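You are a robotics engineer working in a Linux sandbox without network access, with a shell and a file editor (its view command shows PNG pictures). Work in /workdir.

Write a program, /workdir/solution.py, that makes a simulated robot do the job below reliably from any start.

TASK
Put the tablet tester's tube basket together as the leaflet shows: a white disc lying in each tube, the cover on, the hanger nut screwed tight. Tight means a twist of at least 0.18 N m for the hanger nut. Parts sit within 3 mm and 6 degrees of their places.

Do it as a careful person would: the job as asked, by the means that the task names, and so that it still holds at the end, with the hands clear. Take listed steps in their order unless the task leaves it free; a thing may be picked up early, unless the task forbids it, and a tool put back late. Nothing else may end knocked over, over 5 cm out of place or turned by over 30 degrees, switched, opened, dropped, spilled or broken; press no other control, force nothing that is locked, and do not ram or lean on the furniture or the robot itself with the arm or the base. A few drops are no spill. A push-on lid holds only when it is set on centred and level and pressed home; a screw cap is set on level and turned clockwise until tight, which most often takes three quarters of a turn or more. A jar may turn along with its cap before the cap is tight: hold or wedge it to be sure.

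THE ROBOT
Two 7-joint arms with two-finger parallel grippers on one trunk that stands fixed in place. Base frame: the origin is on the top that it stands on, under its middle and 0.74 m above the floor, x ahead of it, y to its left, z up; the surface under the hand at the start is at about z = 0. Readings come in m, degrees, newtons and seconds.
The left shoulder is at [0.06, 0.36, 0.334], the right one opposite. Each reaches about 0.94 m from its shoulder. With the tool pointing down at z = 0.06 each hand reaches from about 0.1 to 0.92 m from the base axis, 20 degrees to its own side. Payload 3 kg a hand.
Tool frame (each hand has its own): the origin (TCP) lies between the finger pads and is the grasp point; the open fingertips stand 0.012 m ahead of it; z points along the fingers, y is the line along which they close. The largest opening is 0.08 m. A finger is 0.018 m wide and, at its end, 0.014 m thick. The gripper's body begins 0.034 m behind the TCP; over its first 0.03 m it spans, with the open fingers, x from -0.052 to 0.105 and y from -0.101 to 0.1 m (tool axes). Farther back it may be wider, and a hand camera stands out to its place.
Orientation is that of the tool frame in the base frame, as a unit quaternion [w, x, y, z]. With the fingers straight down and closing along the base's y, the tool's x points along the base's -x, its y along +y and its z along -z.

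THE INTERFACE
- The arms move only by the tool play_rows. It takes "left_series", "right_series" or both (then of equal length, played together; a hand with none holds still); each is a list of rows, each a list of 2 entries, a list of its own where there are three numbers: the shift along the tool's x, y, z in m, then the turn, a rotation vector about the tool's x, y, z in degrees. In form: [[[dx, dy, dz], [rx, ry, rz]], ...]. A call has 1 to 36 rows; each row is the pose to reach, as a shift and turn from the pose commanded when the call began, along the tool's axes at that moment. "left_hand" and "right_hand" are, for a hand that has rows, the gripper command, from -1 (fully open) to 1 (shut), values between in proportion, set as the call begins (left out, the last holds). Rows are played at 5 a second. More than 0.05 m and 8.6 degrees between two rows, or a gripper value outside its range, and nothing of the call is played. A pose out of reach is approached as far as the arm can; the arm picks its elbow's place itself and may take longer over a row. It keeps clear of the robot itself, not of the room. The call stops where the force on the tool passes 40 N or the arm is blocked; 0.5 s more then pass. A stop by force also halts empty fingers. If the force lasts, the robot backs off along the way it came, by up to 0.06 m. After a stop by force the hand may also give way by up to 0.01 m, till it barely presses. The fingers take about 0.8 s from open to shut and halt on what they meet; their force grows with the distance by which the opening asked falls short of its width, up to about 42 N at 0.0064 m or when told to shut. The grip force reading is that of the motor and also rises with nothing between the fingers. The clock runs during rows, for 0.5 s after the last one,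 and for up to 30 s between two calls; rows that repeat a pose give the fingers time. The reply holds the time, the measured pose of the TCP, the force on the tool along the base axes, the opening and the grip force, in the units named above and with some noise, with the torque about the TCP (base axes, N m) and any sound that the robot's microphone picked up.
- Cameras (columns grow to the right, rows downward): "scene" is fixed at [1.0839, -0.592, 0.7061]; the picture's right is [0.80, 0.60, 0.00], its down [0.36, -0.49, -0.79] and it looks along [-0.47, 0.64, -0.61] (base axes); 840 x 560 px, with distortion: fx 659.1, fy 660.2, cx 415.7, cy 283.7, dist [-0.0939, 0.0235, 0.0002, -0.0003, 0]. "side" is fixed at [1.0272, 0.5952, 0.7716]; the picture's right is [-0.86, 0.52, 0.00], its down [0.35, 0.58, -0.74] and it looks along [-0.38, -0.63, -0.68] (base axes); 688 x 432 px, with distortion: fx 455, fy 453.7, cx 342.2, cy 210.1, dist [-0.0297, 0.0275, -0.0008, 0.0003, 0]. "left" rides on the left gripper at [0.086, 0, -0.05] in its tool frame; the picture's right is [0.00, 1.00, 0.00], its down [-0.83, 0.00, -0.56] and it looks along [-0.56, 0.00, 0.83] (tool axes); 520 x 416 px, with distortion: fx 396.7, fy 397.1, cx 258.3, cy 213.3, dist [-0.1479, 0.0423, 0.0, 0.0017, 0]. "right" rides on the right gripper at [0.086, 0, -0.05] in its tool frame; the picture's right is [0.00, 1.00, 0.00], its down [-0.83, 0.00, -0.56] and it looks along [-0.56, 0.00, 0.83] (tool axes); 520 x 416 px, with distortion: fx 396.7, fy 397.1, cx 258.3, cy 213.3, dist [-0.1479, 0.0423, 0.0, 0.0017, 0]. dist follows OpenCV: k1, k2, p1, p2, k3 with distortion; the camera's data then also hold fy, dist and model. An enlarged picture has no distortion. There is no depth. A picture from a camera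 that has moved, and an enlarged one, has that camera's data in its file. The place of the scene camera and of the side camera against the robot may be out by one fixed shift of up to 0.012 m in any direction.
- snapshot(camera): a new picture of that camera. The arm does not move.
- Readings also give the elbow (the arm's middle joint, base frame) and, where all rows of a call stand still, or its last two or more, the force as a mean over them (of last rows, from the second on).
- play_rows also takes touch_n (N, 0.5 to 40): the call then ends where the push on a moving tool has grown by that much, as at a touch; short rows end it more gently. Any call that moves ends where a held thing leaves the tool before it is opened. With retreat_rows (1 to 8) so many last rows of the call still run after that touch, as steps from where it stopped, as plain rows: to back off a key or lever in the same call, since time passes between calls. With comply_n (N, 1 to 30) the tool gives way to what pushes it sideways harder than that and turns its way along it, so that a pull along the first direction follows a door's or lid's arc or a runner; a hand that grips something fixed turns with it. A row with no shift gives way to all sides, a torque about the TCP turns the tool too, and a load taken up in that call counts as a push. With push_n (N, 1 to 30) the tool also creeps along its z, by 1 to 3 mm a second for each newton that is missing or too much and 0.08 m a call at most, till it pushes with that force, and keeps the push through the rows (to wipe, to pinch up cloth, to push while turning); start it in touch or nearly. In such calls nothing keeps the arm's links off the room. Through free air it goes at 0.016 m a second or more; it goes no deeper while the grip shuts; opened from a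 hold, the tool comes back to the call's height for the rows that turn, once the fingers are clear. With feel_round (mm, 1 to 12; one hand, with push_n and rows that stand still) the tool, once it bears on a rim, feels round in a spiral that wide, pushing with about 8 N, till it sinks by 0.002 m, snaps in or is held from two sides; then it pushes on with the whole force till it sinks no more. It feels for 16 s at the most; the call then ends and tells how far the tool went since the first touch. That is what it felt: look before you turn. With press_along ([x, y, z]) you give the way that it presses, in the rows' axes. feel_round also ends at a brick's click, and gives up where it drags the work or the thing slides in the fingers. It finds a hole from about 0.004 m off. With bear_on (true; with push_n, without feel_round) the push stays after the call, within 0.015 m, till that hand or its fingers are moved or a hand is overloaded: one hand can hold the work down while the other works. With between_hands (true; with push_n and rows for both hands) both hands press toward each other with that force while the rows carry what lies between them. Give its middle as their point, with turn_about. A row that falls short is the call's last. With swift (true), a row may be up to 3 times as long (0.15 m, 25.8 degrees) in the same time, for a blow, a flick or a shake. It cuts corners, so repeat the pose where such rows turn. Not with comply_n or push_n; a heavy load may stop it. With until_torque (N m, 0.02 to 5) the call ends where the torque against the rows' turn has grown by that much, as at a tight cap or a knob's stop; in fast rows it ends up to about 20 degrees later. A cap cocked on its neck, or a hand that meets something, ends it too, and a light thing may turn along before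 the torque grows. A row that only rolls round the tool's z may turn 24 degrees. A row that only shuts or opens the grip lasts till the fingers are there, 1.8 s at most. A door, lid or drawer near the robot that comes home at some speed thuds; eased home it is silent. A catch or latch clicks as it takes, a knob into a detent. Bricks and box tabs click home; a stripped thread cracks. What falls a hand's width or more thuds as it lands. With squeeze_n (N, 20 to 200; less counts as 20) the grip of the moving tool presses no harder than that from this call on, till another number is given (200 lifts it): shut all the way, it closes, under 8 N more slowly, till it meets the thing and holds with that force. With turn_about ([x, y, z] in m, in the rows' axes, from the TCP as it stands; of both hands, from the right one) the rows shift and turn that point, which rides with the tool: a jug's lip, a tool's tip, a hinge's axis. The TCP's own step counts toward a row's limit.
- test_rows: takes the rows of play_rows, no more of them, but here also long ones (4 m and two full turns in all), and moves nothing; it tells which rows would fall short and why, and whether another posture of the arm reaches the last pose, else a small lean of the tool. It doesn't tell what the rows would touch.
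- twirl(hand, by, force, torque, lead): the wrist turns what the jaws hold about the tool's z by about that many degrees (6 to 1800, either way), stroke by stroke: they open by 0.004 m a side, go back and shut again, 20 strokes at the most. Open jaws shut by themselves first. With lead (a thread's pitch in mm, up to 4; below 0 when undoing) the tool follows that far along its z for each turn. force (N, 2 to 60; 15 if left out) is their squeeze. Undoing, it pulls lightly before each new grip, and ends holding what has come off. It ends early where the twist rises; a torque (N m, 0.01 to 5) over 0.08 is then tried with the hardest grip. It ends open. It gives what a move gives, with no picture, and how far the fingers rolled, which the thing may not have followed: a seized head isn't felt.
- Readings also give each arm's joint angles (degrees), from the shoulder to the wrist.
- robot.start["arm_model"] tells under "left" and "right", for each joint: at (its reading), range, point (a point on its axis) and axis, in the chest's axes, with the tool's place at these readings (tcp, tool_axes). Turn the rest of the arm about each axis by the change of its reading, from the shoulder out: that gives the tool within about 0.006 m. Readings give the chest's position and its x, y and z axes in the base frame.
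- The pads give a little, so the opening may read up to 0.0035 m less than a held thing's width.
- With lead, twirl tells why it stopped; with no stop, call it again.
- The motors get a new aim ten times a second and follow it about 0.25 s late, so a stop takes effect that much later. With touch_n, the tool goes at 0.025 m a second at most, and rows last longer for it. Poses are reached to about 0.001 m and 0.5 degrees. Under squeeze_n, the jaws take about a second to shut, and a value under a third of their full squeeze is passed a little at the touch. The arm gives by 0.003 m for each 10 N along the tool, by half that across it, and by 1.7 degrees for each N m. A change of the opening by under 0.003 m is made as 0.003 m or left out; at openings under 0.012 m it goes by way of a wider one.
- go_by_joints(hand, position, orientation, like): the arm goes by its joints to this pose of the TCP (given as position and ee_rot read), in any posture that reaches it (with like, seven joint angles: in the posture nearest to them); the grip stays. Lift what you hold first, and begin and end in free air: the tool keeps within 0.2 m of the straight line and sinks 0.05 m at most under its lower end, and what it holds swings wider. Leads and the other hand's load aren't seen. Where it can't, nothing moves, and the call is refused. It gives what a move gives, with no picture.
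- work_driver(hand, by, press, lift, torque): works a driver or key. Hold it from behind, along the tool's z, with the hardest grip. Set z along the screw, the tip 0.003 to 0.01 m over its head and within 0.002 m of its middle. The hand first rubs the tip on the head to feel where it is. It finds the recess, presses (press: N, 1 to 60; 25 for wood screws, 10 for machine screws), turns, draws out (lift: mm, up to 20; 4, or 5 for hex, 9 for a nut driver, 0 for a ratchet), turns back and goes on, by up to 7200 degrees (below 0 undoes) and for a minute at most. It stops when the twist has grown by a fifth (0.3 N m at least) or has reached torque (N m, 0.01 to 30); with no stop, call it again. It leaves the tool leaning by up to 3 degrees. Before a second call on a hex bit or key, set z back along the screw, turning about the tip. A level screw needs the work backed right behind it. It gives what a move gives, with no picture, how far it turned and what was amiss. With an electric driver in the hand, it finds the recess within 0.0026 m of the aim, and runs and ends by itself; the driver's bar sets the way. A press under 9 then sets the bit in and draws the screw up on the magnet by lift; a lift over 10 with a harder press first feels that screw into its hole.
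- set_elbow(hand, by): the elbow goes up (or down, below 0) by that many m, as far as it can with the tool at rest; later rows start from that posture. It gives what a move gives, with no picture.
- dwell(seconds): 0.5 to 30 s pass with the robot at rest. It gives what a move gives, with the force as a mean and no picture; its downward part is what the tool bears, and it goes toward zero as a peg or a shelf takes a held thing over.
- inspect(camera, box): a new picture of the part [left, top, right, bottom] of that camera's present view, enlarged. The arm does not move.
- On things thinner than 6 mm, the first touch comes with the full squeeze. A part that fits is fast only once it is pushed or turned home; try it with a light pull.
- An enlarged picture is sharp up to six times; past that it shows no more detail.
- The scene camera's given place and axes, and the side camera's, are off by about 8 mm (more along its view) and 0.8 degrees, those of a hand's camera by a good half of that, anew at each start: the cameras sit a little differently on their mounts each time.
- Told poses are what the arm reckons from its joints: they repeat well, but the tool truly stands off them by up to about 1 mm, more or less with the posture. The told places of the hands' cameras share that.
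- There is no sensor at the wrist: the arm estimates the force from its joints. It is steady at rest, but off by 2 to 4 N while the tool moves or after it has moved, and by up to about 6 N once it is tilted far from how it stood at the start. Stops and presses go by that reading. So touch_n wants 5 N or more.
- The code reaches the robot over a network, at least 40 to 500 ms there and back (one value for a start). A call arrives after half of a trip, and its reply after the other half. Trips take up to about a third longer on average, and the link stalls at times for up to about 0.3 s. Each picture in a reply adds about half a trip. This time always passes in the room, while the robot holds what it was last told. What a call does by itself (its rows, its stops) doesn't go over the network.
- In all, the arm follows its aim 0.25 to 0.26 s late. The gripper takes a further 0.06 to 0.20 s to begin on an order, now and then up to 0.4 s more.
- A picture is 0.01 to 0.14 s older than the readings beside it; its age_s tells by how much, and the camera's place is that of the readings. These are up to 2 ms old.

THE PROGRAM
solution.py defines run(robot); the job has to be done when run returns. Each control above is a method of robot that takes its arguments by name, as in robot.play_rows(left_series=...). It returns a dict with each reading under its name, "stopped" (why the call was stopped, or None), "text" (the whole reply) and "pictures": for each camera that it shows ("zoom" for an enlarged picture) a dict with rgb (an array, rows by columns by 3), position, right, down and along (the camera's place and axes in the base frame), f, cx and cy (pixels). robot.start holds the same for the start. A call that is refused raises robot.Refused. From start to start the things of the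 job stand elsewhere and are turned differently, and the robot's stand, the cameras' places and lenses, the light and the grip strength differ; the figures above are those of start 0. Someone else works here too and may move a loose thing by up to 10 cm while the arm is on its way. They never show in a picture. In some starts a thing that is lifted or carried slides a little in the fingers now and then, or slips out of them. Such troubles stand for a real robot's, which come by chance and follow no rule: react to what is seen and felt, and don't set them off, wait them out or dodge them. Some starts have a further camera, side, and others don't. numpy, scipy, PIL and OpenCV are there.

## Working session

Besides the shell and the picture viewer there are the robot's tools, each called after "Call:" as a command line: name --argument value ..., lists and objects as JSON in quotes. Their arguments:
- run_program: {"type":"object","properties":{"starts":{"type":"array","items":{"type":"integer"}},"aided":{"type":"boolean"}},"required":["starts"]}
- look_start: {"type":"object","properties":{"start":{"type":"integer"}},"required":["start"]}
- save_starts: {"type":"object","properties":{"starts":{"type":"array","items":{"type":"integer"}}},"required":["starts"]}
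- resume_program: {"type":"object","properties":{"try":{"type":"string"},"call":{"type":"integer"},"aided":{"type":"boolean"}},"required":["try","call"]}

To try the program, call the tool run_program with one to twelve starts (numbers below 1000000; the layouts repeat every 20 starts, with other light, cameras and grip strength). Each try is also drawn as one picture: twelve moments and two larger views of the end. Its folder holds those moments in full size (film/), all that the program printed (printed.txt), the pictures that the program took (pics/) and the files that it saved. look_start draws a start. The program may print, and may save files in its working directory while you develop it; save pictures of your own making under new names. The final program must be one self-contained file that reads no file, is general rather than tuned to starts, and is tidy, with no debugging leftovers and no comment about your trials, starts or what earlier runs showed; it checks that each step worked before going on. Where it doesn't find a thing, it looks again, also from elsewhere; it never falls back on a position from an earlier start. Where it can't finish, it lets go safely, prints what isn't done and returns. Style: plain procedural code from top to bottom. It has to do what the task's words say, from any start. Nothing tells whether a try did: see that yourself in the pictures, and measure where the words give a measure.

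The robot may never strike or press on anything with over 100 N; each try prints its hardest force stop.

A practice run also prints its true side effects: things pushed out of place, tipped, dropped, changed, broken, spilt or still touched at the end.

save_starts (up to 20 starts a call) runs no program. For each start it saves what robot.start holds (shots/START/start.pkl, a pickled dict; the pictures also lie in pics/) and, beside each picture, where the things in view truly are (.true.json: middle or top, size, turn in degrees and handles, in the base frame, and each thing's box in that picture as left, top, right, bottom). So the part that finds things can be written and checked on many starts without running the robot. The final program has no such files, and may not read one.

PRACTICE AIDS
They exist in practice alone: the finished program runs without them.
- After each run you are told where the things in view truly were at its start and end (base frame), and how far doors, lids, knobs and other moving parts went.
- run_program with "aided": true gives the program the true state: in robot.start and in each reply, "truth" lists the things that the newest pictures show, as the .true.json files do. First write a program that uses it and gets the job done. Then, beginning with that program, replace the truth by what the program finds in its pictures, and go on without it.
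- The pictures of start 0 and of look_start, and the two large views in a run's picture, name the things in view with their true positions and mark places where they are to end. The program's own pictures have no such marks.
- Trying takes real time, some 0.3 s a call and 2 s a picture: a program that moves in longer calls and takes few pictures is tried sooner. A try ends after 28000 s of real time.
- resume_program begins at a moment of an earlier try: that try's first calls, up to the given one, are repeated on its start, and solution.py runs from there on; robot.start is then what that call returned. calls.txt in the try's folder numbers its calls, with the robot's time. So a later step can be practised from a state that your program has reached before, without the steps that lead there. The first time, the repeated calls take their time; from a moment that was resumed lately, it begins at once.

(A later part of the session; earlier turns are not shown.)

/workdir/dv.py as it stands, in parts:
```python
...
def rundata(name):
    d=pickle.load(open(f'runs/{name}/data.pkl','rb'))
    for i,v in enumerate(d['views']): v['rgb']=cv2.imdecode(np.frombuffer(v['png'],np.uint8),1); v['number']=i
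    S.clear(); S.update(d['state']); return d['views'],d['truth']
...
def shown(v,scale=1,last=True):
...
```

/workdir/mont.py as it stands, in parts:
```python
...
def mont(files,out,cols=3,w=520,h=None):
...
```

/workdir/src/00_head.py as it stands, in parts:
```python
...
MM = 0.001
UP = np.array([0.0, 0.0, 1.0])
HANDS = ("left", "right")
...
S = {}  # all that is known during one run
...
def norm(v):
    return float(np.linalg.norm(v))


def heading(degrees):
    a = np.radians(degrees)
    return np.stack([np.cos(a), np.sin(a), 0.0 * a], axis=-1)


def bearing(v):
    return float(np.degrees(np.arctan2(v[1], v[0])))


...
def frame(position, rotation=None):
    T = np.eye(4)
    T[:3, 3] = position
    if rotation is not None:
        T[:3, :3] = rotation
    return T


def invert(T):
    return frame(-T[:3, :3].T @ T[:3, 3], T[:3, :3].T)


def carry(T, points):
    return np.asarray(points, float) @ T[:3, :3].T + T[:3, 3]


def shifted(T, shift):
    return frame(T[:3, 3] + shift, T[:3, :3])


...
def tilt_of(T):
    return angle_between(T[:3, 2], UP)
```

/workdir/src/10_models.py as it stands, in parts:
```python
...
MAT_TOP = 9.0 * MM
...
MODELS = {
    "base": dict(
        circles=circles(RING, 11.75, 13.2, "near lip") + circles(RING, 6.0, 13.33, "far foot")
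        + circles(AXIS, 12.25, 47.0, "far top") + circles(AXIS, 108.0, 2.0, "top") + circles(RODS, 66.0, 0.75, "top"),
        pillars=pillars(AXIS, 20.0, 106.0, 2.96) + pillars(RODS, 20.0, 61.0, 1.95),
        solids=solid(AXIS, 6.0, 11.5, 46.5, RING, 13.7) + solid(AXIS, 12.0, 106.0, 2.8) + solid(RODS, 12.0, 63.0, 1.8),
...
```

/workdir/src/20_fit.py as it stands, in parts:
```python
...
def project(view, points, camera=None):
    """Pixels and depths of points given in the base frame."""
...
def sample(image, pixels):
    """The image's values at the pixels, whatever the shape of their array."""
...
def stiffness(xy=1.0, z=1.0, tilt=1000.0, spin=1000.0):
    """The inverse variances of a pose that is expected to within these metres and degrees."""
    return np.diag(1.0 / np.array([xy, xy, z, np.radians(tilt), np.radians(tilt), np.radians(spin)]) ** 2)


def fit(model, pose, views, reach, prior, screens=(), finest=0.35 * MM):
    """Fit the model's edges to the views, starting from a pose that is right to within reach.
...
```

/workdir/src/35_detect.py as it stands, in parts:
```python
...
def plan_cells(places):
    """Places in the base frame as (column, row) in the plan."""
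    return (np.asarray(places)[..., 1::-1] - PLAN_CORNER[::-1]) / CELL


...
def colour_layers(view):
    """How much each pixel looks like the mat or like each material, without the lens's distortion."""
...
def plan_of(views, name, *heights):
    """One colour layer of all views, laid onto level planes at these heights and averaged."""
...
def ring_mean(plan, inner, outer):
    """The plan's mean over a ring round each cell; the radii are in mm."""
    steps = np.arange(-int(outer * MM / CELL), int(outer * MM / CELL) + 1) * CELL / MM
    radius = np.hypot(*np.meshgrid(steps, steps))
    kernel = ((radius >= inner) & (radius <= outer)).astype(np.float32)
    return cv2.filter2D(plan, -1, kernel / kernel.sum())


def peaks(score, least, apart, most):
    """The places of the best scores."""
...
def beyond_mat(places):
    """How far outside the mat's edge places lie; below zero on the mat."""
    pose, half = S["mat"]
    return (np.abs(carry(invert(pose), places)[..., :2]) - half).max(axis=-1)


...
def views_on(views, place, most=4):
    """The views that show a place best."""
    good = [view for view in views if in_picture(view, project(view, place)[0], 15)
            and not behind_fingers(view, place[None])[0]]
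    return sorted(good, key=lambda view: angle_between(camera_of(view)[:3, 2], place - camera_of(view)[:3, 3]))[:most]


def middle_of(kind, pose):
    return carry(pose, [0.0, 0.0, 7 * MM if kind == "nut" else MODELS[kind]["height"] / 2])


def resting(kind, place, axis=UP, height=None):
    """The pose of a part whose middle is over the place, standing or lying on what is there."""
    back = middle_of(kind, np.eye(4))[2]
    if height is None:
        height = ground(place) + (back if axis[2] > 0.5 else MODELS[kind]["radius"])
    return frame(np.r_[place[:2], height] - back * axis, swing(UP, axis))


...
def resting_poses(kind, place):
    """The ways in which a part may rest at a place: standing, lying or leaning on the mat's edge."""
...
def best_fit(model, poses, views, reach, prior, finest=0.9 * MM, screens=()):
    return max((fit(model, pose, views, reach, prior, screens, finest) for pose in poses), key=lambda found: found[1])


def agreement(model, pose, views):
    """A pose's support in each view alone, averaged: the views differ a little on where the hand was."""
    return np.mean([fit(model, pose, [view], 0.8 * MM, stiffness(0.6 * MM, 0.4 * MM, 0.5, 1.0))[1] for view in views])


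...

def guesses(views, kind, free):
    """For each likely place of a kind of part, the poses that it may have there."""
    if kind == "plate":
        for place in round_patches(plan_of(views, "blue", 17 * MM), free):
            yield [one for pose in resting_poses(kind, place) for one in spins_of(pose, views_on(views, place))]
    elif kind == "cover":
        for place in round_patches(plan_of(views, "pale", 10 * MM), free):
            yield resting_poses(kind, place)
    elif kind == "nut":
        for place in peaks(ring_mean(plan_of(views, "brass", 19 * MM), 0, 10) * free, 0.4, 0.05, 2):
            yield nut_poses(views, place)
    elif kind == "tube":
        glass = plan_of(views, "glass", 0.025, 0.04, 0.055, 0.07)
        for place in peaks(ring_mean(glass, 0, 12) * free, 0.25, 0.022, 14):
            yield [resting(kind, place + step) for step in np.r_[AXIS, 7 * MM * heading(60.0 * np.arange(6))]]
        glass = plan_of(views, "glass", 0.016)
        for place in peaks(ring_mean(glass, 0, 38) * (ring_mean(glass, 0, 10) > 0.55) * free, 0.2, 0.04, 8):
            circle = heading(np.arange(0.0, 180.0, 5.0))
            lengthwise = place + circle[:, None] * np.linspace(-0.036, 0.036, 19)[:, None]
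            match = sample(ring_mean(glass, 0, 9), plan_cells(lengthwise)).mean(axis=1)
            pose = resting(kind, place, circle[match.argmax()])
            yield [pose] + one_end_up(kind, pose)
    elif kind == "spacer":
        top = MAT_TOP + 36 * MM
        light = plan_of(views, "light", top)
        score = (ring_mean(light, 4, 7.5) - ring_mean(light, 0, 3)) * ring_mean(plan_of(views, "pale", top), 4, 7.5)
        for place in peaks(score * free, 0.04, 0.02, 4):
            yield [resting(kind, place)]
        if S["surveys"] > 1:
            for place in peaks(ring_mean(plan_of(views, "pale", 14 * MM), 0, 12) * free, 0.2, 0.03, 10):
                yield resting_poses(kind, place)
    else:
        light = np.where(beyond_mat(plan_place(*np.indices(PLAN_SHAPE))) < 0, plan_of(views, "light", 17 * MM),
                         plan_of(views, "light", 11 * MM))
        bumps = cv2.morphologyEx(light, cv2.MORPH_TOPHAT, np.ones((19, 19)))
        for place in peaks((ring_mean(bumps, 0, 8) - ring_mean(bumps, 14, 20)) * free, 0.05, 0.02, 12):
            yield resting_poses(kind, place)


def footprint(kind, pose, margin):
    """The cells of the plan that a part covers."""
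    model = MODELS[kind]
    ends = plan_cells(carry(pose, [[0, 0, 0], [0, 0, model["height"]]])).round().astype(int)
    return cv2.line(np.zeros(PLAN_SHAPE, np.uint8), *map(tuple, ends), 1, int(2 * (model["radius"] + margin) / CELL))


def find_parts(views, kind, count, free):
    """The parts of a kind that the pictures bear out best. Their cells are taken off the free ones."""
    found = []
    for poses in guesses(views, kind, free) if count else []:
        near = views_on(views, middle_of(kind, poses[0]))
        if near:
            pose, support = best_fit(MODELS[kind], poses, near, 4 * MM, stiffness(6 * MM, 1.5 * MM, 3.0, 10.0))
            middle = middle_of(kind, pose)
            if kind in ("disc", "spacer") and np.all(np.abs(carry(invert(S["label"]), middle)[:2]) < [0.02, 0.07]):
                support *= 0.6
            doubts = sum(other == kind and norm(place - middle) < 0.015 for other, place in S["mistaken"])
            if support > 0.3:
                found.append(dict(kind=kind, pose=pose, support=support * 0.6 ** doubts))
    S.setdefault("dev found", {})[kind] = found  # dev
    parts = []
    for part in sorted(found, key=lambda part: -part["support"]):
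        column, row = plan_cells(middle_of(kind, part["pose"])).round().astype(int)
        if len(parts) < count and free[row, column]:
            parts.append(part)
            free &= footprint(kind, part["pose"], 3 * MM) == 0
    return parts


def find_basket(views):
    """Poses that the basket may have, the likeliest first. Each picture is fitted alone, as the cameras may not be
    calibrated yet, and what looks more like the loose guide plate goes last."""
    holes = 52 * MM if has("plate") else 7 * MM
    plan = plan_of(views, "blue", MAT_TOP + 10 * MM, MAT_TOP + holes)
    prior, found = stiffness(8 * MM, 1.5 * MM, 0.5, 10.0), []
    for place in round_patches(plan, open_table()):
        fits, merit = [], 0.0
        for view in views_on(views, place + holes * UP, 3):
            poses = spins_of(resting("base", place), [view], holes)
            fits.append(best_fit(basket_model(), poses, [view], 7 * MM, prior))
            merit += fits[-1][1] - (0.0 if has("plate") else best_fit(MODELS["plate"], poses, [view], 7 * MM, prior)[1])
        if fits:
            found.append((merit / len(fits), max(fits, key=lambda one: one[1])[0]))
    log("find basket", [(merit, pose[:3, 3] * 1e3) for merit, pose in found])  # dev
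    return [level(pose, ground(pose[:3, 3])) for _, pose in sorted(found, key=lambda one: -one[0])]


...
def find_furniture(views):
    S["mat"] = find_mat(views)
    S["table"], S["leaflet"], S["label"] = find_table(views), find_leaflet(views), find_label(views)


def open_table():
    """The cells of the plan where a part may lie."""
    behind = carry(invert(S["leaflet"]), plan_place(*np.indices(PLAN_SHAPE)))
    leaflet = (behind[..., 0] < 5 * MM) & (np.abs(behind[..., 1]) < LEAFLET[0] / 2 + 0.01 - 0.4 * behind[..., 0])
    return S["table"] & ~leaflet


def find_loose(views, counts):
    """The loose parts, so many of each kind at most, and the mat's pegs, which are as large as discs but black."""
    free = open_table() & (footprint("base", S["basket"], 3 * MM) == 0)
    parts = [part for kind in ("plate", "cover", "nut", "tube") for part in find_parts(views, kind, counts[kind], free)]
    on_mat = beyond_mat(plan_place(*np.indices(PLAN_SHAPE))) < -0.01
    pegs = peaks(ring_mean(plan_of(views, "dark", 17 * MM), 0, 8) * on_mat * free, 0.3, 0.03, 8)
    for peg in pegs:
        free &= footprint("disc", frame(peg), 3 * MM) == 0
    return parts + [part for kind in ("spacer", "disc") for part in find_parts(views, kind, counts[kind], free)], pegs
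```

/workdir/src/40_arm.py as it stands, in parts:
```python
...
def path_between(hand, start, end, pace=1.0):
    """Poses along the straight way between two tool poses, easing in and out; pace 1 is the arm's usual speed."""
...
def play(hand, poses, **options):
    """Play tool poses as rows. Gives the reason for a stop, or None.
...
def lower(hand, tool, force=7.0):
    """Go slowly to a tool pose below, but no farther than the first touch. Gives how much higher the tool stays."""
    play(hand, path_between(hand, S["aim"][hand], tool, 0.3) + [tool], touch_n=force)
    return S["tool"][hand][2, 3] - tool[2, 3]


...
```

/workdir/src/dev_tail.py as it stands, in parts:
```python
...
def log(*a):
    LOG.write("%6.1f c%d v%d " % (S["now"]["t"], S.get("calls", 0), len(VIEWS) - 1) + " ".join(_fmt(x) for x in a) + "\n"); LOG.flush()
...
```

View /workdir/v/a.png

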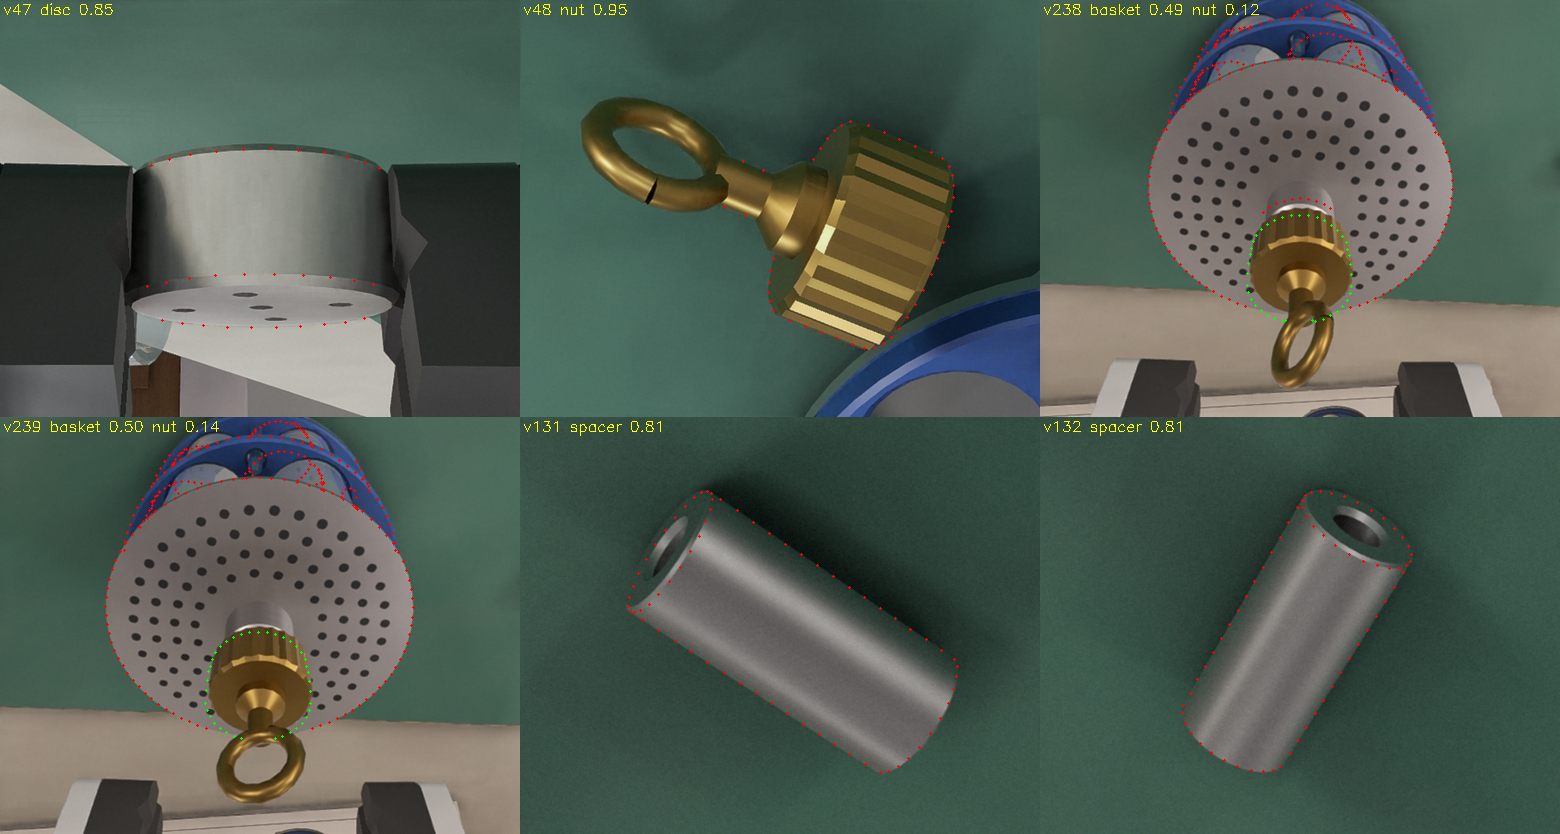

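```bash
cd /workdir && cat > t19.py <<'EOF'
from dv import *
import time,sys
V,T=rundata('038_start92')
S['mistaken']=[]
true=np.array([0.650,-0.004,0.017])
f=max(V[132]['fits'],key=lambda f:f['support']); true=middle_of('spacer',f['pose']); print(true, bearing(f['pose'][:3,2]))
S['basket']=frame([0.565,0.025,0.009])
for ids in (range(25,37),range(43,55),list(range(43,55))+list(range(57,69)),range(73,85),range(103,115)):
    views=[V[i] for i in ids]
    for v in views: colour_layers(v)
    free=open_table() & (footprint("base", S["basket"], 3 * MM) == 0)
    parts = [part for kind,n in (("plate",1), ("cover",1), ("nut",1), ("tube",6)) for part in find_parts(views, kind, n, free)]
    t=time.time()
    pk=peaks(ring_mean(plan_of(views, "pale", 14 * MM), 0, 12) * free, 0.2, 0.03, 10)
    print('peaks',[int(norm((p-true)[:2])*1e3) for p in pk], 'value there', sample(ring_mean(plan_of(views, "pale", 14 * MM), 0, 12),plan_cells(true[None])))
    ps=find_parts(views,'spacer',1,free)
    print(round(time.time()-t,1),[(round(p['support'],2),int(norm(middle_of('spacer',p['pose'])-true)*1e3),round(tilt_of(p['pose']))) for p in sorted(S['dev found']['spacer'],key=lambda p:-p['support'])])
    print('  at truth', fit(MODELS['spacer'],f['pose'],views_on(views,true),4*MM,stiffness(6 * MM, 1.5 * MM, 3.0, 10.0),(),0.9*MM)[1], agreement(MODELS['spacer'],f['pose'],views_on(views,true)))
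ims=[]
for v in views_on([V[i] for i in range(43,55)],true):
    u=project(v,true)[0].astype(int); im=v['rgb'][max(0,u[1]-50):u[1]+50,max(0,u[0]-60):u[0]+60,::-1]; ims.append(cv2.resize(im,(360,300),interpolation=cv2.INTER_CUBIC))
mont(ims,'v/a.png',4,360)
EOF
python3 t19.py; cat src/20_fit.py | sed -n 95,227p
```

```text
[ 0.67347302 -0.00433268  0.0163598 ] 52.12855059971219
peaks [330, 312, 135, 318, 286, 249, 436, 247, 2, 236] value there [0.6878028]
1.3 [(0.47, 246, 90), (0.46, 285, 90), (0.44, 318, 90), (0.39, 312, 1), (0.38, 437, 1), (0.35, 330, 1), (0.34, 235, 90), (0.33, 1, 90), (0.32, 249, 0)]
  at truth 0.44500330090522766 0.4167944937944412
peaks [329, 310, 135, 251, 249, 312, 281, 556, 1, 436] value there [0.72056186]
1.3 [(0.43, 327, 90), (0.42, 311, 90), (0.42, 251, 90), (0.39, 281, 90), (0.37, 556, 90), (0.34, 435, 90), (0.34, 0, 91), (0.33, 310, 0), (0.33, 249, 0)]
  at truth 0.46508315205574036 0.3873553015291691
peaks [330, 310, 135, 249, 254, 318, 436, 287, 1, 238] value there [0.71871984]
1.9 [(0.45, 319, 91), (0.44, 253, 90), (0.42, 287, 91), (0.41, 251, 1), (0.39, 0, 90), (0.38, 312, 1), (0.37, 330, 90), (0.36, 435, 90), (0.36, 137, 2), (0.31, 238, 1)]
  at truth 0.46508315205574036 0.3873553015291691
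peaks [330, 312, 135, 249, 238, 320, 288, 436, 1, 576] value there [0.72663385]
1.4 [(0.44, 288, 91), (0.41, 320, 89), (0.4, 238, 90), (0.38, 1, 90), (0.37, 330, 90), (0.33, 558, 0), (0.32, 435, 89), (0.32, 135, 1), (0.3, 312, 0)]
  at truth 0.502438485622406 0.4046457000076771
peaks [330, 312, 135, 251, 249, 318, 557, 282, 1, 436] value there [0.7193023]
1.2 [(0.43, 320, 90), (0.38, 282, 90), (0.38, 329, 90), (0.38, 251, 90), (0.37, 313, 0), (0.37, 0, 90), (0.34, 436, 90), (0.32, 249, 0), (0.32, 134, 0)]
  at truth 0.4040426015853882 0.39696092531085014
    way = eye - points
    way[np.abs(way[:, 2]) < 1e-9, 2] = 1e-9
    start = 0.7 * MM / np.linalg.norm(way, axis=1)
    hidden = np.zeros(len(points), bool)
    for x, y, z0, z1, r, holes, hole_r in solids:
        a, b = (z0 - points[:, 2]) / way[:, 2], (z1 - points[:, 2]) / way[:, 2]
        first, last = np.maximum(np.minimum(a, b), start), np.minimum(np.maximum(a, b), 1.0)
        flat = points[:, :2] - [x, y]
        nearest = -(flat * way[:, :2]).sum(axis=1) / np.maximum((way[:, :2] ** 2).sum(axis=1), 1e-12)
        for t in (first, last, np.minimum(np.maximum(nearest, first), last)):
            spot = flat + t[:, None] * way[:, :2]
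            inside = (first < last) & ((spot ** 2).sum(axis=1) < r * r)
            for hole in holes:
                inside &= ((spot - hole[:2]) ** 2).sum(axis=1) > hole_r ** 2
            hidden |= inside
    return hidden


def outline(model, eye, spacing):
    """Points and tangents of the edges that show from the eye, all in the part's frame."""
    points, tangents = [np.zeros((0, 3))], [np.zeros((0, 3))]
    for x, y, z, r, rule in model["circles"]:
        count = int(np.clip(2 * np.pi * r / spacing, 10, 90))
        outward = heading(360.0 * (np.arange(count) + 0.3) / count)
        spots = outward * r + [x, y, z]
        sight = unit(eye - spots)
        shows = edge_shows(rule, sight[:, 2], (sight * outward).sum(axis=1))
        along = np.cross(UP, outward)
        if rule.endswith("outline"):
            across = unit(np.cross(along, sight))
            bulge = outward + (UP if rule == "top outline" else -UP)
            spots = spots + ROUNDING * across * np.sign((across * bulge).sum(axis=1, keepdims=True))
        points.append(spots[shows])
        tangents.append(along[shows])
    for x, y, z0, z1, r in model["pillars"]:
        distance = np.hypot(eye[0] - x, eye[1] - y)
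        if distance < 1.5 * r:
            continue
        count = int(np.clip((z1 - z0) * distance / norm(eye - [x, y, z1]) / spacing, 1, 40))
        heights = z0 + (z1 - z0) * (np.arange(count) + 0.5) / count
        for side in (-1, 1):
            spot = r * heading(bearing(eye - [x, y, 0]) + side * np.degrees(np.arccos(r / distance))) + [x, y, 0]
            points.append(spot + heights[:, None] * UP)
            tangents.append(np.tile(side * UP, (count, 1)))
    points, tangents = np.concatenate(points), np.concatenate(tangents)
    shows = ~hidden_by(model["solids"], points, eye)
    if model.get("brass"):
        shows &= ~hidden_by(model["solids"], points, 2 * points - eye)
    return points[shows], tangents[shows]


def edges_in_view(model, pose, view, spacing, screens=()):
    """The outline's points that the picture can show, and their tangents, in the part's frame."""
    eye = camera_of(view)[:3, 3]
    points, tangents = outline(model, carry(invert(pose), eye), spacing)
    places = carry(pose, points)
    shows = in_picture(view, project(view, places)[0], 4) & ~behind_fingers(view, places)
    for solids, screen_pose in screens:
        to_screen = invert(screen_pose)
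        shows &= ~hidden_by(solids, carry(to_screen, places), carry(to_screen, eye))
    return points[shows], tangents[shows]


def find_edges(view, image, places, tangents, reach):
    """Search across each edge point. Gives the offset of the picture's edge (m, across the line of sight), the
    direction of that offset in the base frame, and the edge's contrast."""
    camera = camera_of(view)
    pixels = project(view, places, camera)[0]
    along = unit(project(view, places + 1e-4 * tangents, camera)[0] - pixels)
    across = np.c_[along[:, 1], -along[:, 0]]
    slope = np.stack([((project(view, places + 1e-4 * axis, camera)[0] - pixels) * across).sum(axis=1) / 1e-4
                      for axis in np.eye(3)], axis=1)
    scale = np.linalg.norm(slope, axis=1)
    span = max(reach * float(np.median(scale)), 1.5)
    step = max(0.5, span / 12)
    offsets = step * np.arange(-int(span / step) - 2, int(span / step) + 3)
    grid = (pixels[:, None, None] + offsets[None, :, None, None] * across[:, None, None]
            + np.array([-1.5, 0.0, 1.5])[None, None, :, None] * along[:, None, None])
    profile = sample(image, grid).mean(axis=2)
    contrast = np.linalg.norm(profile[:, 2:] - profile[:, :-2], axis=2) / (2 * step)
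    offsets = offsets[1:-1]
    peak = (contrast[:, 1:-1] >= contrast[:, :-2]) & (contrast[:, 1:-1] >= contrast[:, 2:])
    merit = peak * np.sqrt(contrast[:, 1:-1]) * np.exp(-0.7 * (offsets[1:-1] / span) ** 2)
    best, rows = merit.argmax(axis=1) + 1, np.arange(len(places))
    a, b, c = contrast[rows, best - 1], contrast[rows, best], contrast[rows, best + 1]
    found = offsets[best] + step * np.clip(0.5 * (a - c) / np.minimum(a - 2 * b + c, -1e-9), -1, 1)
    return found / scale, slope / scale[:, None], b * peak[rows, best - 1]


def edge_rows(model, pose, view, reach, screens=()):
    """One view's say on a pose: the edges' offsets, how each changes with a nudge of the part, their weights, and how
    far from the model each may lie and still count as borne out."""
    pixel = norm(camera_of(view)[:3, 3] - pose[:3, 3]) / view["focal"][0]
    points, tangents = edges_in_view(model, pose, view, max(1.2 * MM, 3 * pixel), screens)
    if len(points) < 6:
        return np.zeros(0), np.zeros((0, 6)), np.zeros(0), np.zeros(0)
    blur = round(float(np.clip(0.25 * reach / pixel, 0.9, 2.5)) * 2) / 2
    image, places = edge_image(view, blur, model.get("brass", False)), carry(pose, points)
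    offset, direction, contrast = find_edges(view, image, places, tangents @ pose[:3, :3].T, reach)
    weight = contrast ** 2 / (contrast ** 2 + (0.012 / blur ** 0.5) ** 2)
    change = np.c_[direction, np.cross(places - pose[:3, 3], direction)]
    return offset, change, weight, np.full(len(offset), 0.75 * max(reach, 0.9 * pixel))


def robust_step(offset, change, weight, leeway, belief, drift):
    """The step that best explains the offsets, with little regard for those that disagree with the rest.
    Also gives the share of the edges that agree with it."""
    step, spread = np.zeros(len(drift)), 0.6 * leeway
    for width in (2.0, 1.0, 0.7, 0.7):
        w = weight / (1 + ((offset - change @ step) / (width * spread)) ** 2) ** 2 / (3 * spread) ** 2
        step = np.linalg.solve(change.T @ (w[:, None] * change) + belief, change.T @ (w * offset) - belief @ drift)
    return step, float(np.mean(weight * (np.abs(offset - change @ step) < leeway)))


def stiffness(xy=1.0, z=1.0, tilt=1000.0, spin=1000.0):
    """The inverse variances of a pose that is expected to within these metres and degrees."""
    return np.diag(1.0 / np.array([xy, xy, z, np.radians(tilt), np.radians(tilt), np.radians(spin)]) ** 2)


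def fit(model, pose, views, reach, prior, screens=(), finest=0.35 * MM):
    """Fit the model's edges to the views, starting from a pose that is right to within reach.
    Gives the pose and the share of its edges that the pictures bear out."""
    start, support = pose, 0.0
    reaches = [reach]
    while reaches[-1] > finest:
        reaches.append(max(finest, reaches[-1] * 0.6))
    for reach in [reach] + reaches + [reaches[-1]]:
        rows = [np.concatenate(part) for part in zip(*(edge_rows(model, pose, view, reach, screens) for view in views))]
        if len(rows[0]) < 8:
            return pose, 0.0
        step, support = robust_step(*rows, prior, difference(pose, start))
        pose = nudged(pose, step)
    return pose, support
```

View /workdir/v/a.png

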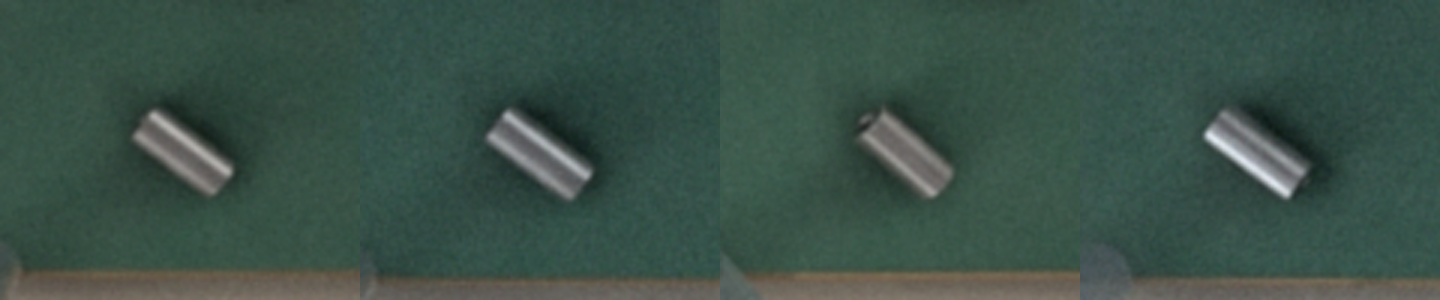

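```bash
cd /workdir && cat > t20.py <<'EOF'
from dv import *
ims=[]
for run,ids in (('038_start92',range(25,37)),('038_start95',range(0,12)),('038_start97',range(0,12))):
    V,T=rundata(run)
    views=[V[i] for i in ids]
    for v in views: colour_layers(v)
    find_furniture(views)
    print(run,S['label'][:3,3])
    pl=plan_of(views,'light',MAT_TOP); pa=plan_of(views,'pale',14*MM)
    im=np.dstack([np.clip(pl*200,0,255)]*3).astype(np.uint8); im[...,2]=np.maximum(im[...,2],(pa*255).astype(np.uint8))
    c=plan_cells(carry(S['label'],[[x,y,0] for x,y in ((-.02,-.07),(.02,-.07),(.02,.07),(-.02,.07))])).astype(np.int32)
    cv2.polylines(im,[c],True,(0,255,255),1)
    ims.append(im[130:450,100:820])
cv2.imwrite('v/a.png',np.vstack(ims))
EOF
python3 t20.py
```

```text
038_start92 [ 0.712 -0.281  0.009]
038_start95 [ 0.65950001 -0.3695      0.009     ]
038_start97 [ 0.67421265 -0.39932273  0.009     ]
```

View /workdir/v/a.png

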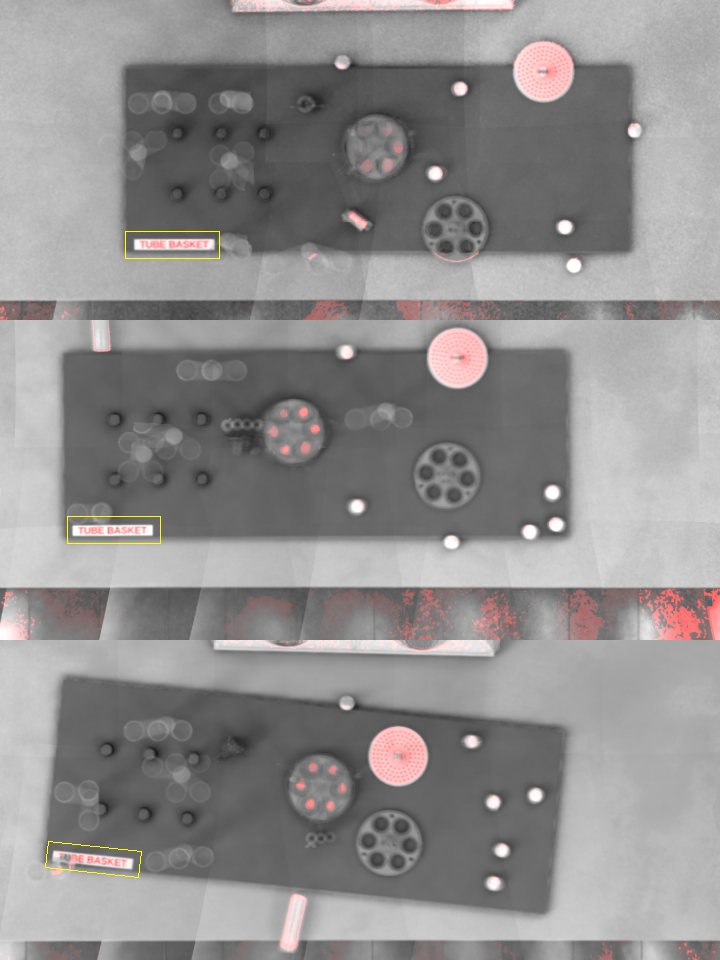

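```bash
cd /workdir && python3 - <<'EOF'
p='src/35_detect.py'; s=open(p).read()
def rep(a,b):
    global s
    assert s.count(a)==1,a
    s=s.replace(a,b)
rep('''def guesses(views, kind, free):''','''def lying_along(kind, place, plan):
    """The pose of a lying part that follows a streak in the plan."""
    ways, steps = heading(np.arange(0.0, 180.0, 5.0)), np.linspace(-0.46, 0.46, 19) * MODELS[kind]["height"]
    streak = sample(plan, plan_cells(place + ways[:, None] * steps[:, None])).mean(axis=1)
    return resting(kind, place, ways[streak.argmax()])


def guesses(views, kind, free):''')
rep('''            circle = heading(np.arange(0.0, 180.0, 5.0))
            lengthwise = place + circle[:, None] * np.linspace(-0.036, 0.036, 19)[:, None]
            match = sample(ring_mean(glass, 0, 9), plan_cells(lengthwise)).mean(axis=1)
            pose = resting(kind, place, circle[match.argmax()])
''','''            pose = lying_along(kind, place, ring_mean(glass, 0, 9))
''')
rep('''            for place in peaks(ring_mean(plan_of(views, "pale", 14 * MM), 0, 12) * free, 0.2, 0.03, 10):
                yield resting_poses(kind, place)
''','''            pale = plan_of(views, "pale", 14 * MM)
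            for place in peaks(ring_mean(pale, 0, 12) * free, 0.2, 0.03, 14):
                yield resting_poses(kind, place) + [lying_along(kind, place, ring_mean(pale, 0, 5))]
''')
a=s.index('def find_parts('); b=s.index('def find_basket(')
s=s[:a]+'''def doubts(kind, pose):
    """How many reasons there are to think that a part is not what it seems."""
    middle = middle_of(kind, pose)
    on_label = np.all(np.abs(carry(invert(S["label"]), middle)[:2]) < [0.02, 0.07])
    return (sum(other == kind and norm(place - middle) < 0.015 for other, place in S["mistaken"])
            + on_label * {"disc": 1, "spacer": 1 + 2 * (tilt_of(pose) > 45.0)}.get(kind, 0))


def find_parts(views, kinds, counts, free):
    """The parts of these kinds that the pictures bear out best. Their cells are taken off the free ones."""
    found, parts = [], []
    for kind in kinds:
        for poses in guesses(views, kind, free) if counts[kind] else []:
            near = views_on(views, middle_of(kind, poses[0]))
            pose, support = best_fit(MODELS[kind], poses, near, 4 * MM, stiffness(6 * MM, 1.5 * MM, 3.0, 10.0)) if near else (None, 0.0)
            if support > 0.28:
                found.append(dict(kind=kind, pose=pose, support=support * 0.6 ** doubts(kind, pose)))
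    S.setdefault("dev found", {})[kinds[0]] = found  # dev
    for part in sorted(found, key=lambda part: -part["support"]):
        kind = part["kind"]
        column, row = plan_cells(middle_of(kind, part["pose"])).round().astype(int)
        if sum(other["kind"] == kind for other in parts) < counts[kind] and free[row, column]:
            parts.append(part)
            free &= footprint(kind, part["pose"], 3 * MM) == 0
    return parts


'''+s[b:]
rep('''            pose, support = best_fit(MODELS[kind], poses, near, 4 * MM, stiffness(6 * MM, 1.5 * MM, 3.0, 10.0)) if near else (None, 0.0)
''','''            pose, support = best_fit(MODELS[kind], poses, near, 4 * MM, prior) if near else (None, 0.0)
''')
rep('''    found, parts = [], []
''','''    found, parts, prior = [], [], stiffness(6 * MM, 1.5 * MM, 3.0, 10.0)
''')
rep('''for part in find_parts(views, kind, counts[kind], free)]
    on_mat''','''for part in find_parts(views, [kind], counts, free)]
    on_mat''')
rep('''    return parts + [part for kind in ("spacer", "disc") for part in find_parts(views, kind, counts[kind], free)], pegs''',
'''    return parts + find_parts(views, ["spacer", "disc"], counts, free), pegs''')
open(p,'w').write(s)
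EOF
cat > t21.py <<'EOF'
from dv import *
import time,sys,re
def go(run,ids,basket,counts):
    views=[V[i] for i in ids]
    for v in views: colour_layers(v)
    find_furniture(views); S['basket']=basket; S['mistaken']=[]
    t=time.time(); ps,pegs=find_loose(views,counts)
    sp=[p for p in ps if p['kind']=='spacer']; di=[p for p in ps if p['kind']=='disc']
    others=[p for p in S['dev found']['spacer'] if not any(p is q for q in ps)]
    near=lambda p,q: norm((middle_of(p['kind'],p['pose'])-middle_of(q['kind'],q['pose']))[:2])<0.025
    print(run[-7:],'%.0fs'%(time.time()-t),'spacer',[(round(p['support'],2),np.round(middle_of('spacer',p['pose'])[:2]*1e3).astype(int).tolist(),round(tilt_of(p['pose']))) for p in sp],
      'as disc',[round(p['support'],2) for p in others if p['kind']=='disc' and sp and near(p,sp[0])],
      'discs',len(di),round(min([p['support'] for p in di]+[1]),2),'next sp',round(max([p['support'] for p in others if p['kind']=='spacer' and not any(near(p,q) for q in ps)]+[0]),2),
      'next disc',round(max([p['support'] for p in others if p['kind']=='disc' and not any(near(p,q) for q in ps)]+[0]),2),flush=True)
counts=dict(spacer=1,plate=1,tube=6,disc=6,cover=1,nut=1)
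if sys.argv[1]=='92':
    V,T=rundata('038_start92')
    for ids in (range(25,37),range(43,55),list(range(43,55))+list(range(57,69)),range(73,85),range(103,115)): go('038_start92',ids,frame([0.565,0.025,0.009]),counts)
else:
    for d in sorted(glob.glob('runs/%s_start*'%sys.argv[1])):
        run=d[5:]; V,T=rundata(run)
        l=[l for l in open(d+'/log.txt') if 'calibrate' in l][-1]; xy=[float(a) for a in re.findall(r'\[(.*?)\]',l)[1].split()]
        S['held']=dict.fromkeys(HANDS)
        go(run,range(12),frame(np.array(xy)*MM),counts)
EOF
python3 t21.py 92; (python3 t21.py 038 > /tmp/a.txt &  python3 t21.py 036 > /tmp/b.txt; wait); cat /tmp/a.txt /tmp/b.txt
```

```text
start92 7s spacer [(np.float64(0.35), [427, 317], 90)] as disc [] discs 6 0.71 next sp 0.35 next disc 0.45
start92 8s spacer [(np.float64(0.4), [672, -5], 90)] as disc [np.float64(0.49), np.float64(0.35)] discs 6 0.53 next sp 0.37 next disc 0.39
start92 11s spacer [(np.float64(0.39), [673, -5], 90)] as disc [np.float64(0.49), np.float64(0.36)] discs 6 0.71 next sp 0.17 next disc 0.36
start92 8s spacer [(np.float64(0.43), [673, -5], 90)] as disc [np.float64(0.46), np.float64(0.38)] discs 6 0.73 next sp 0.33 next disc 0.36
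start92 8s spacer [(np.float64(0.39), [673, -5], 90)] as disc [np.float64(0.44), np.float64(0.41)] discs 6 0.56 next sp 0.3 next disc 0.35
tart100 8s spacer [(np.float64(0.78), [581, -109], 1)] as disc [] discs 6 0.64 next sp 0.38 next disc 0.39
tart101 8s spacer [(np.float64(0.69), [596, -21], 1)] as disc [] discs 6 0.73 next sp 0.26 next disc 0.38
tart102 8s spacer [(np.float64(0.7), [569, -1], 0)] as disc [] discs 6 0.56 next sp 0.26 next disc 0.36
start90 8s spacer [(np.float64(0.64), [679, 14], 1)] as disc [] discs 6 0.7 next sp 0.4 next disc 0.35
start91 7s spacer [(np.float64(0.67), [507, -6], 0)] as disc [] discs 6 0.72 next sp 0.42 next disc 0.32
start92 8s spacer [(np.float64(0.63), [688, 11], 1)] as disc [] discs 6 0.66 next sp 0.32 next disc 0.39
start94 8s spacer [(np.float64(0.74), [603, -94], 0)] as disc [] discs 6 0.55 next sp 0.39 next disc 0.37
start95 8s spacer [(np.float64(0.67), [495, -175], 0)] as disc [] discs 6 0.65 next sp 0.34 next disc 0.43
start96 6s spacer [(np.float64(0.71), [637, -94], 0)] as disc [np.float64(0.35)] discs 6 0.47 next sp 0 next disc 0.41
start97 7s spacer [(np.float64(0.67), [638, -61], 0)] as disc [] discs 6 0.71 next sp 0.27 next disc 0.38
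start98 8s spacer [(np.float64(0.74), [645, -67], 0)] as disc [] discs 6 0.68 next sp 0.39 next disc 0.35
start99 6s spacer [(np.float64(0.79), [628, -58], 0)] as disc [] discs 6 0.67 next sp 0.42 next disc 0.39
start80 7s spacer [(np.float64(0.72), [582, -109], 1)] as disc [] discs 6 0.63 next sp 0.41 next disc 0.41
start81 8s spacer [(np.float64(0.52), [597, -22], 1)] as disc [] discs 6 0.61 next sp 0.36 next disc 0.39
start82 6s spacer [(np.float64(0.75), [569, 0], 1)] as disc [] discs 6 0.63 next sp 0.35 next disc 0.35
start83 8s spacer [(np.float64(0.7), [541, -81], 1)] as disc [] discs 6 0.6 next sp 0.21 next disc 0.37
start84 7s spacer [(np.float64(0.69), [585, -54], 0)] as disc [np.float64(0.33)] discs 6 0.68 next sp 0.41 next disc 0.38
start85 6s spacer [(np.float64(0.74), [656, 8], 0)] as disc [np.float64(0.29), np.float64(0.28)] discs 6 0.69 next sp 0.32 next disc 0.34
start86 8s spacer [(np.float64(0.68), [590, -36], 0)] as disc [] discs 6 0.69 next sp 0.44 next disc 0.42
start87 6s spacer [(np.float64(0.73), [659, 54], 0)] as disc [np.float64(0.32)] discs 6 0.75 next sp 0.25 next disc 0.4
start88 7s spacer [(np.float64(0.71), [649, -73], 1)] as disc [] discs 6 0.77 next sp 0.22 next disc 0.39
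start89 8s spacer [(np.float64(0.69), [633, -67], 0)] as disc [] discs 6 0.54 next sp 0.39 next disc 0.33
start93 7s spacer [(np.float64(0.76), [513, -113], 0)] as disc [] discs 6 0.77 next sp 0.4 next disc 0.4
```

```bash
cd /workdir && cat > t22.py <<'EOF'
from dv import *
import time,sys,re
def go(run,ids,basket,counts):
    views=[V[i] for i in ids]
    for v in views: colour_layers(v)
    find_furniture(views); S['basket']=basket; S['mistaken']=[]
    ps,pegs=find_loose(views,counts)
    near=lambda p,q: norm((middle_of(p['kind'],p['pose'])-middle_of(q['kind'],q['pose']))[:2])<0.025
    pale=plan_of(views,'pale',14*MM); a=ring_mean(pale,0,12); b=ring_mean(pale,23,29)
    out=[]
    for p in sorted(S['dev found']['spacer'],key=lambda p:-p['support']):
        if p['kind']=='spacer' and p['support']>0.3 and not any(near(p,q) for q in ps if q['kind']!='spacer'):
            m=middle_of('spacer',p['pose']); c=plan_cells(m[None])
            out.append('%.2f (%d,%d) t%d bm%d lf%d in%.2f out%.2f'%(p['support'],m[0]*1e3,m[1]*1e3,tilt_of(p['pose']),beyond_mat(m)*1e3,carry(invert(S['leaflet']),m)[0]*1e3,sample(a,c)[0],sample(b,c)[0]))
    print(run[-7:],' | '.join(out),flush=True)
counts=dict(spacer=1,plate=1,tube=6,disc=6,cover=1,nut=1)
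for run in sys.argv[1:]:
    V,T=rundata(run); S['held']=dict.fromkeys(HANDS)
    l=[l for l in open('runs/'+run+'/log.txt') if 'calibrate' in l][-1]; xy=[float(a) for a in re.findall(r'\[(.*?)\]',l)[1].split()]
    for ids in ((range(25,37),range(43,55)) if run.endswith('92') else (range(12),)): go(run,ids,frame(np.array(xy)*MM),counts)
EOF
(python3 t22.py 038_start92 038_start91 038_start99 038_start90 > /tmp/a.txt &  python3 t22.py 036_start86 036_start84 036_start80 036_start93 036_start89 > /tmp/b.txt; wait); cat /tmp/a.txt /tmp/b.txt
```

```text
start92 0.35 (426,316) t89 bm18 lf65 in0.51 out0.40 | 0.35 (400,270) t90 bm44 lf39 in0.35 out0.38 | 0.34 (673,-4) t90 bm-49 lf311 in0.69 out0.00
start92 0.40 (672,-4) t90 bm-50 lf310 in0.72 out0.00 | 0.37 (797,538) t89 bm134 lf440 in0.90 out0.59 | 0.35 (794,507) t90 bm104 lf437 in0.69 out0.48
start91 0.67 (507,-6) t0 bm-105 lf190 in0.13 out0.02 | 0.42 (754,-478) t89 bm121 lf412 in0.42 out0.24 | 0.34 (754,-507) t90 bm150 lf410 in0.47 out0.26
start99 0.79 (628,-58) t0 bm-88 lf248 in0.17 out0.01 | 0.42 (804,-492) t90 bm93 lf420 in0.82 out0.47 | 0.36 (804,-460) t90 bm76 lf420 in0.48 out0.38 | 0.33 (804,-363) t89 bm78 lf421 in0.63 out0.32 | 0.32 (804,-522) t89 bm124 lf420 in0.94 out0.61
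start90 0.64 (678,13) t0 bm-51 lf295 in0.13 out0.03 | 0.40 (803,-494) t90 bm97 lf244 in0.90 out0.49 | 0.35 (804,-523) t89 bm126 lf234 in0.92 out0.61 | 0.34 (804,-553) t89 bm156 lf224 in0.92 out0.60 | 0.33 (803,-371) t89 bm65 lf285 in0.56 out0.29 | 0.33 (803,-452) t89 bm63 lf258 in0.49 out0.32
start86 0.68 (590,-35) t0 bm-138 lf222 in0.17 out0.00 | 0.44 (803,-356) t90 bm70 lf400 in0.63 out0.29 | 0.39 (803,-460) t89 bm155 lf390 in0.50 out0.41 | 0.35 (803,-228) t90 bm72 lf414 in0.47 out0.20 | 0.33 (803,-163) t90 bm72 lf420 in0.49 out0.28 | 0.31 (803,-410) t90 bm105 lf395 in0.47 out0.30
start84 0.69 (584,-53) t0 bm-129 lf211 in0.21 out0.01 | 0.41 (804,408) t90 bm64 lf430 in0.48 out0.29 | 0.40 (804,557) t90 bm154 lf430 in0.90 out0.46 | 0.39 (804,467) t90 bm64 lf431 in0.48 out0.29 | 0.38 (804,439) t89 bm63 lf431 in0.50 out0.31
start80 0.72 (581,-109) t0 bm-133 lf208 in0.19 out0.00 | 0.41 (804,-363) t90 bm73 lf450 in0.33 out0.08 | 0.35 (804,-488) t90 bm93 lf460 in0.39 out0.15
start93 0.76 (513,-112) t0 bm-118 lf187 in0.14 out0.00 | 0.40 (755,-364) t90 bm70 lf399 in0.47 out0.25 | 0.30 (766,-493) t89 bm89 lf395 in0.63 out0.50
start89 0.69 (632,-67) t0 bm-79 lf254 in0.15 out0.01 | 0.39 (805,447) t89 bm97 lf359 in0.61 out0.40 | 0.38 (805,203) t90 bm81 lf390 in0.59 out0.35
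```

```bash
cd /workdir && python3 - <<'EOF'
p='src/35_detect.py'; s=open(p).read()
def rep(a,b):
    global s
    assert s.count(a)==1,a
    s=s.replace(a,b)
rep('''peaks(ring_mean(pale, 0, 12) * free, 0.2, 0.03, 14):''','''peaks((ring_mean(pale, 0, 12) - 1.3 * ring_mean(pale, 23, 29)) * free, 0.22, 0.03, 14):''')
open(p,'w').write(s)
p='src/40_arm.py'; s=open(p).read()
rep('''    play(hand, path_between(hand, S["aim"][hand], tool, 0.3) + [tool], touch_n=force)
''','''    last = [shifted(tool, height * MM * UP) for height in (3.0, 2.0, 1.0, 0.0, 0.0)]
    play(hand, path_between(hand, S["aim"][hand], last[0], 0.3) + last[1:], touch_n=force)
''')
open(p,'w').write(s)
EOF
(python3 t22.py 038_start92 038_start91 038_start99 038_start90 > /tmp/a.txt &  python3 t22.py 036_start86 036_start84 036_start80 036_start93 036_start89 > /tmp/b.txt; wait); cat /tmp/a.txt /tmp/b.txt; python3 - <<'EOF'
from dv import *
V,T=rundata('038_start95')
for i in (237,238,239):
    v=V[i]; print(i,[(round(f['support'],2),round(f['start'][2,3]*1e3,1),round(f['pose'][2,3]*1e3,1),np.round(f['pose'][:2,3]*1e3,1)) for f in v['fits'] if f['model']=='nut'])
ims=[shown(V[i],2,last=False)[300:832,260:780] for i in (237,238,239)]
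mont(ims,'v/a.png',3,520)
EOF
grep "nut on post" runs/038_start95/log.txt | cut -c8-110; sed -n 1,75p src/20_fit.py | grep -n "def edge_image" -A16
```

```text
start92 0.34 (673,-4) t90 bm-49 lf311 in0.69 out0.00
start92 0.45 (672,-4) t90 bm-50 lf311 in0.72 out0.00
start91 0.67 (507,-6) t0 bm-105 lf190 in0.13 out0.02
start99 0.79 (628,-58) t0 bm-88 lf248 in0.17 out0.01 | 0.48 (804,-495) t90 bm96 lf420 in0.85 out0.48
start90 0.64 (678,13) t0 bm-51 lf295 in0.13 out0.03 | 0.48 (804,-497) t90 bm100 lf243 in0.91 out0.50
start86 0.68 (590,-35) t0 bm-138 lf222 in0.17 out0.00 | 0.44 (803,-356) t89 bm70 lf400 in0.63 out0.29 | 0.32 (736,-69) t89 bm6 lf363 in0.30 out0.03
start84 0.69 (584,-53) t0 bm-129 lf211 in0.21 out0.01 | 0.51 (804,551) t90 bm148 lf430 in0.87 out0.45
start80 0.72 (581,-109) t0 bm-133 lf208 in0.19 out0.00 | 0.35 (804,-494) t90 bm99 lf460 in0.45 out0.16 | 0.31 (804,-526) t89 bm131 lf463 in0.50 out0.12
start93 0.76 (513,-112) t0 bm-118 lf187 in0.14 out0.00 | 0.36 (755,-516) t90 bm111 lf381 in0.70 out0.36
start89 0.69 (632,-67) t0 bm-79 lf254 in0.15 out0.01
237 [(0.54, np.float64(112.8), np.float64(112.4), array([513.5, -99.9])), (0.6, np.float64(109.8), np.float64(112.2), array([ 513. , -100.4])), (0.11, np.float64(115.8), np.float64(114.4), array([513.5, -99.7]))]
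238 [(0.55, np.float64(112.2), np.float64(112.1), array([ 513.8, -100.3])), (0.6, np.float64(109.2), np.float64(111.4), array([ 513.7, -100. ])), (0.12, np.float64(115.2), np.float64(115.1), array([ 513.8, -100.2]))]
239 [(0.3, np.float64(111.4), np.float64(111.5), array([513.9, -99.4])), (0.15, np.float64(108.4), np.float64(109.7), array([513.9, -99.3])), (0.14, np.float64(114.4), np.float64(113.8), array([513.9, -99.3]))]
c687 v235 nut on post 0.65 [512.86 -100.46 113.26] rise 5.58 ring 42.40 base 32.60  []
c696 v236 nut on post 0.71 [513.19 -99.90 112.78] rise 5.05 ring 7.08 base 33.42  []
c705 v237 nut on post 0.60 [513.46 -100.00 112.17] rise 4.44 ring 149.44 base 33.56  []
c714 v238 nut on post 0.60 [513.77 -100.46 111.39] rise 3.76 ring 108.41 base 34.09  []
c723 v239 nut on post 0.30 [513.91 -99.35 111.45] rise 3.63 ring 67.68 base 34.32  []
c791 v268 nut on post 0.58 [513.92 -99.38 111.03] rise 3.26 ring 68.91 base 34.59  []
c800 v269 nut on post 0.63 [513.55 -99.44 110.32] rise 2.64 ring 40.91 base 34.09  []
c810 v270 nut on post 0.68 [514.43 -99.42 109.91] rise 2.14 ring 7.88 base 34.12  []
c820 v271 nut on post 0.73 [513.96 -98.49 109.45] rise 1.54 ring 147.49 base 35.51  []
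c830 v272 nut on post 0.62 [513.96 -97.74 108.67] rise 0.83 ring 111.81 base 35.19  []
c839 v273 nut on post 0.67 [513.32 -97.79 108.00] rise 0.19 ring 73.07 base 34.93  []
c847 v274 nut on post 0.70 [513.87 -95.07 107.74] rise -0.05 ring 102.48 base 34.02  []
c857 v275 nut on post 0.63 [513.10 -95.16 107.66] rise -0.07 ring 81.93 base 21.57  []
56:def edge_image(view, blur, brass):
57-    """Brightness and two colour differences. For brass, whose glints mislead, only how yellow the picture is."""
58-    if view.get("edge style") != (blur, brass):
59-        layers = cv2.transform(colours_of(view), np.float32([[0.33, 0.34, 0.33], [1, -1, 0], [-0.5, -0.5, 1]]))
60-        if brass:
61-            layers = cv2.merge([np.clip(-layers[..., 2] / (2 * layers[..., 0] + 0.1), -0.05, 0.17)] * 3)
62-        view["edges"], view["edge style"] = cv2.GaussianBlur(layers, (0, 0), blur), (blur, brass)
63-    return view["edges"]
64-
65-
66-def behind_fingers(view, points):
67-    """Which points the fingers hide, or nearly hide, from the camera."""
68-    to_tool = invert(view["tool"])
69-    eye, ends = carry(to_tool, camera_of(view)[:3, 3]), carry(to_tool, points)
70-    way = ends - eye
71-    way[np.abs(way) < 1e-9] = 1e-9
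72-    hidden = np.zeros(len(points), bool)
```

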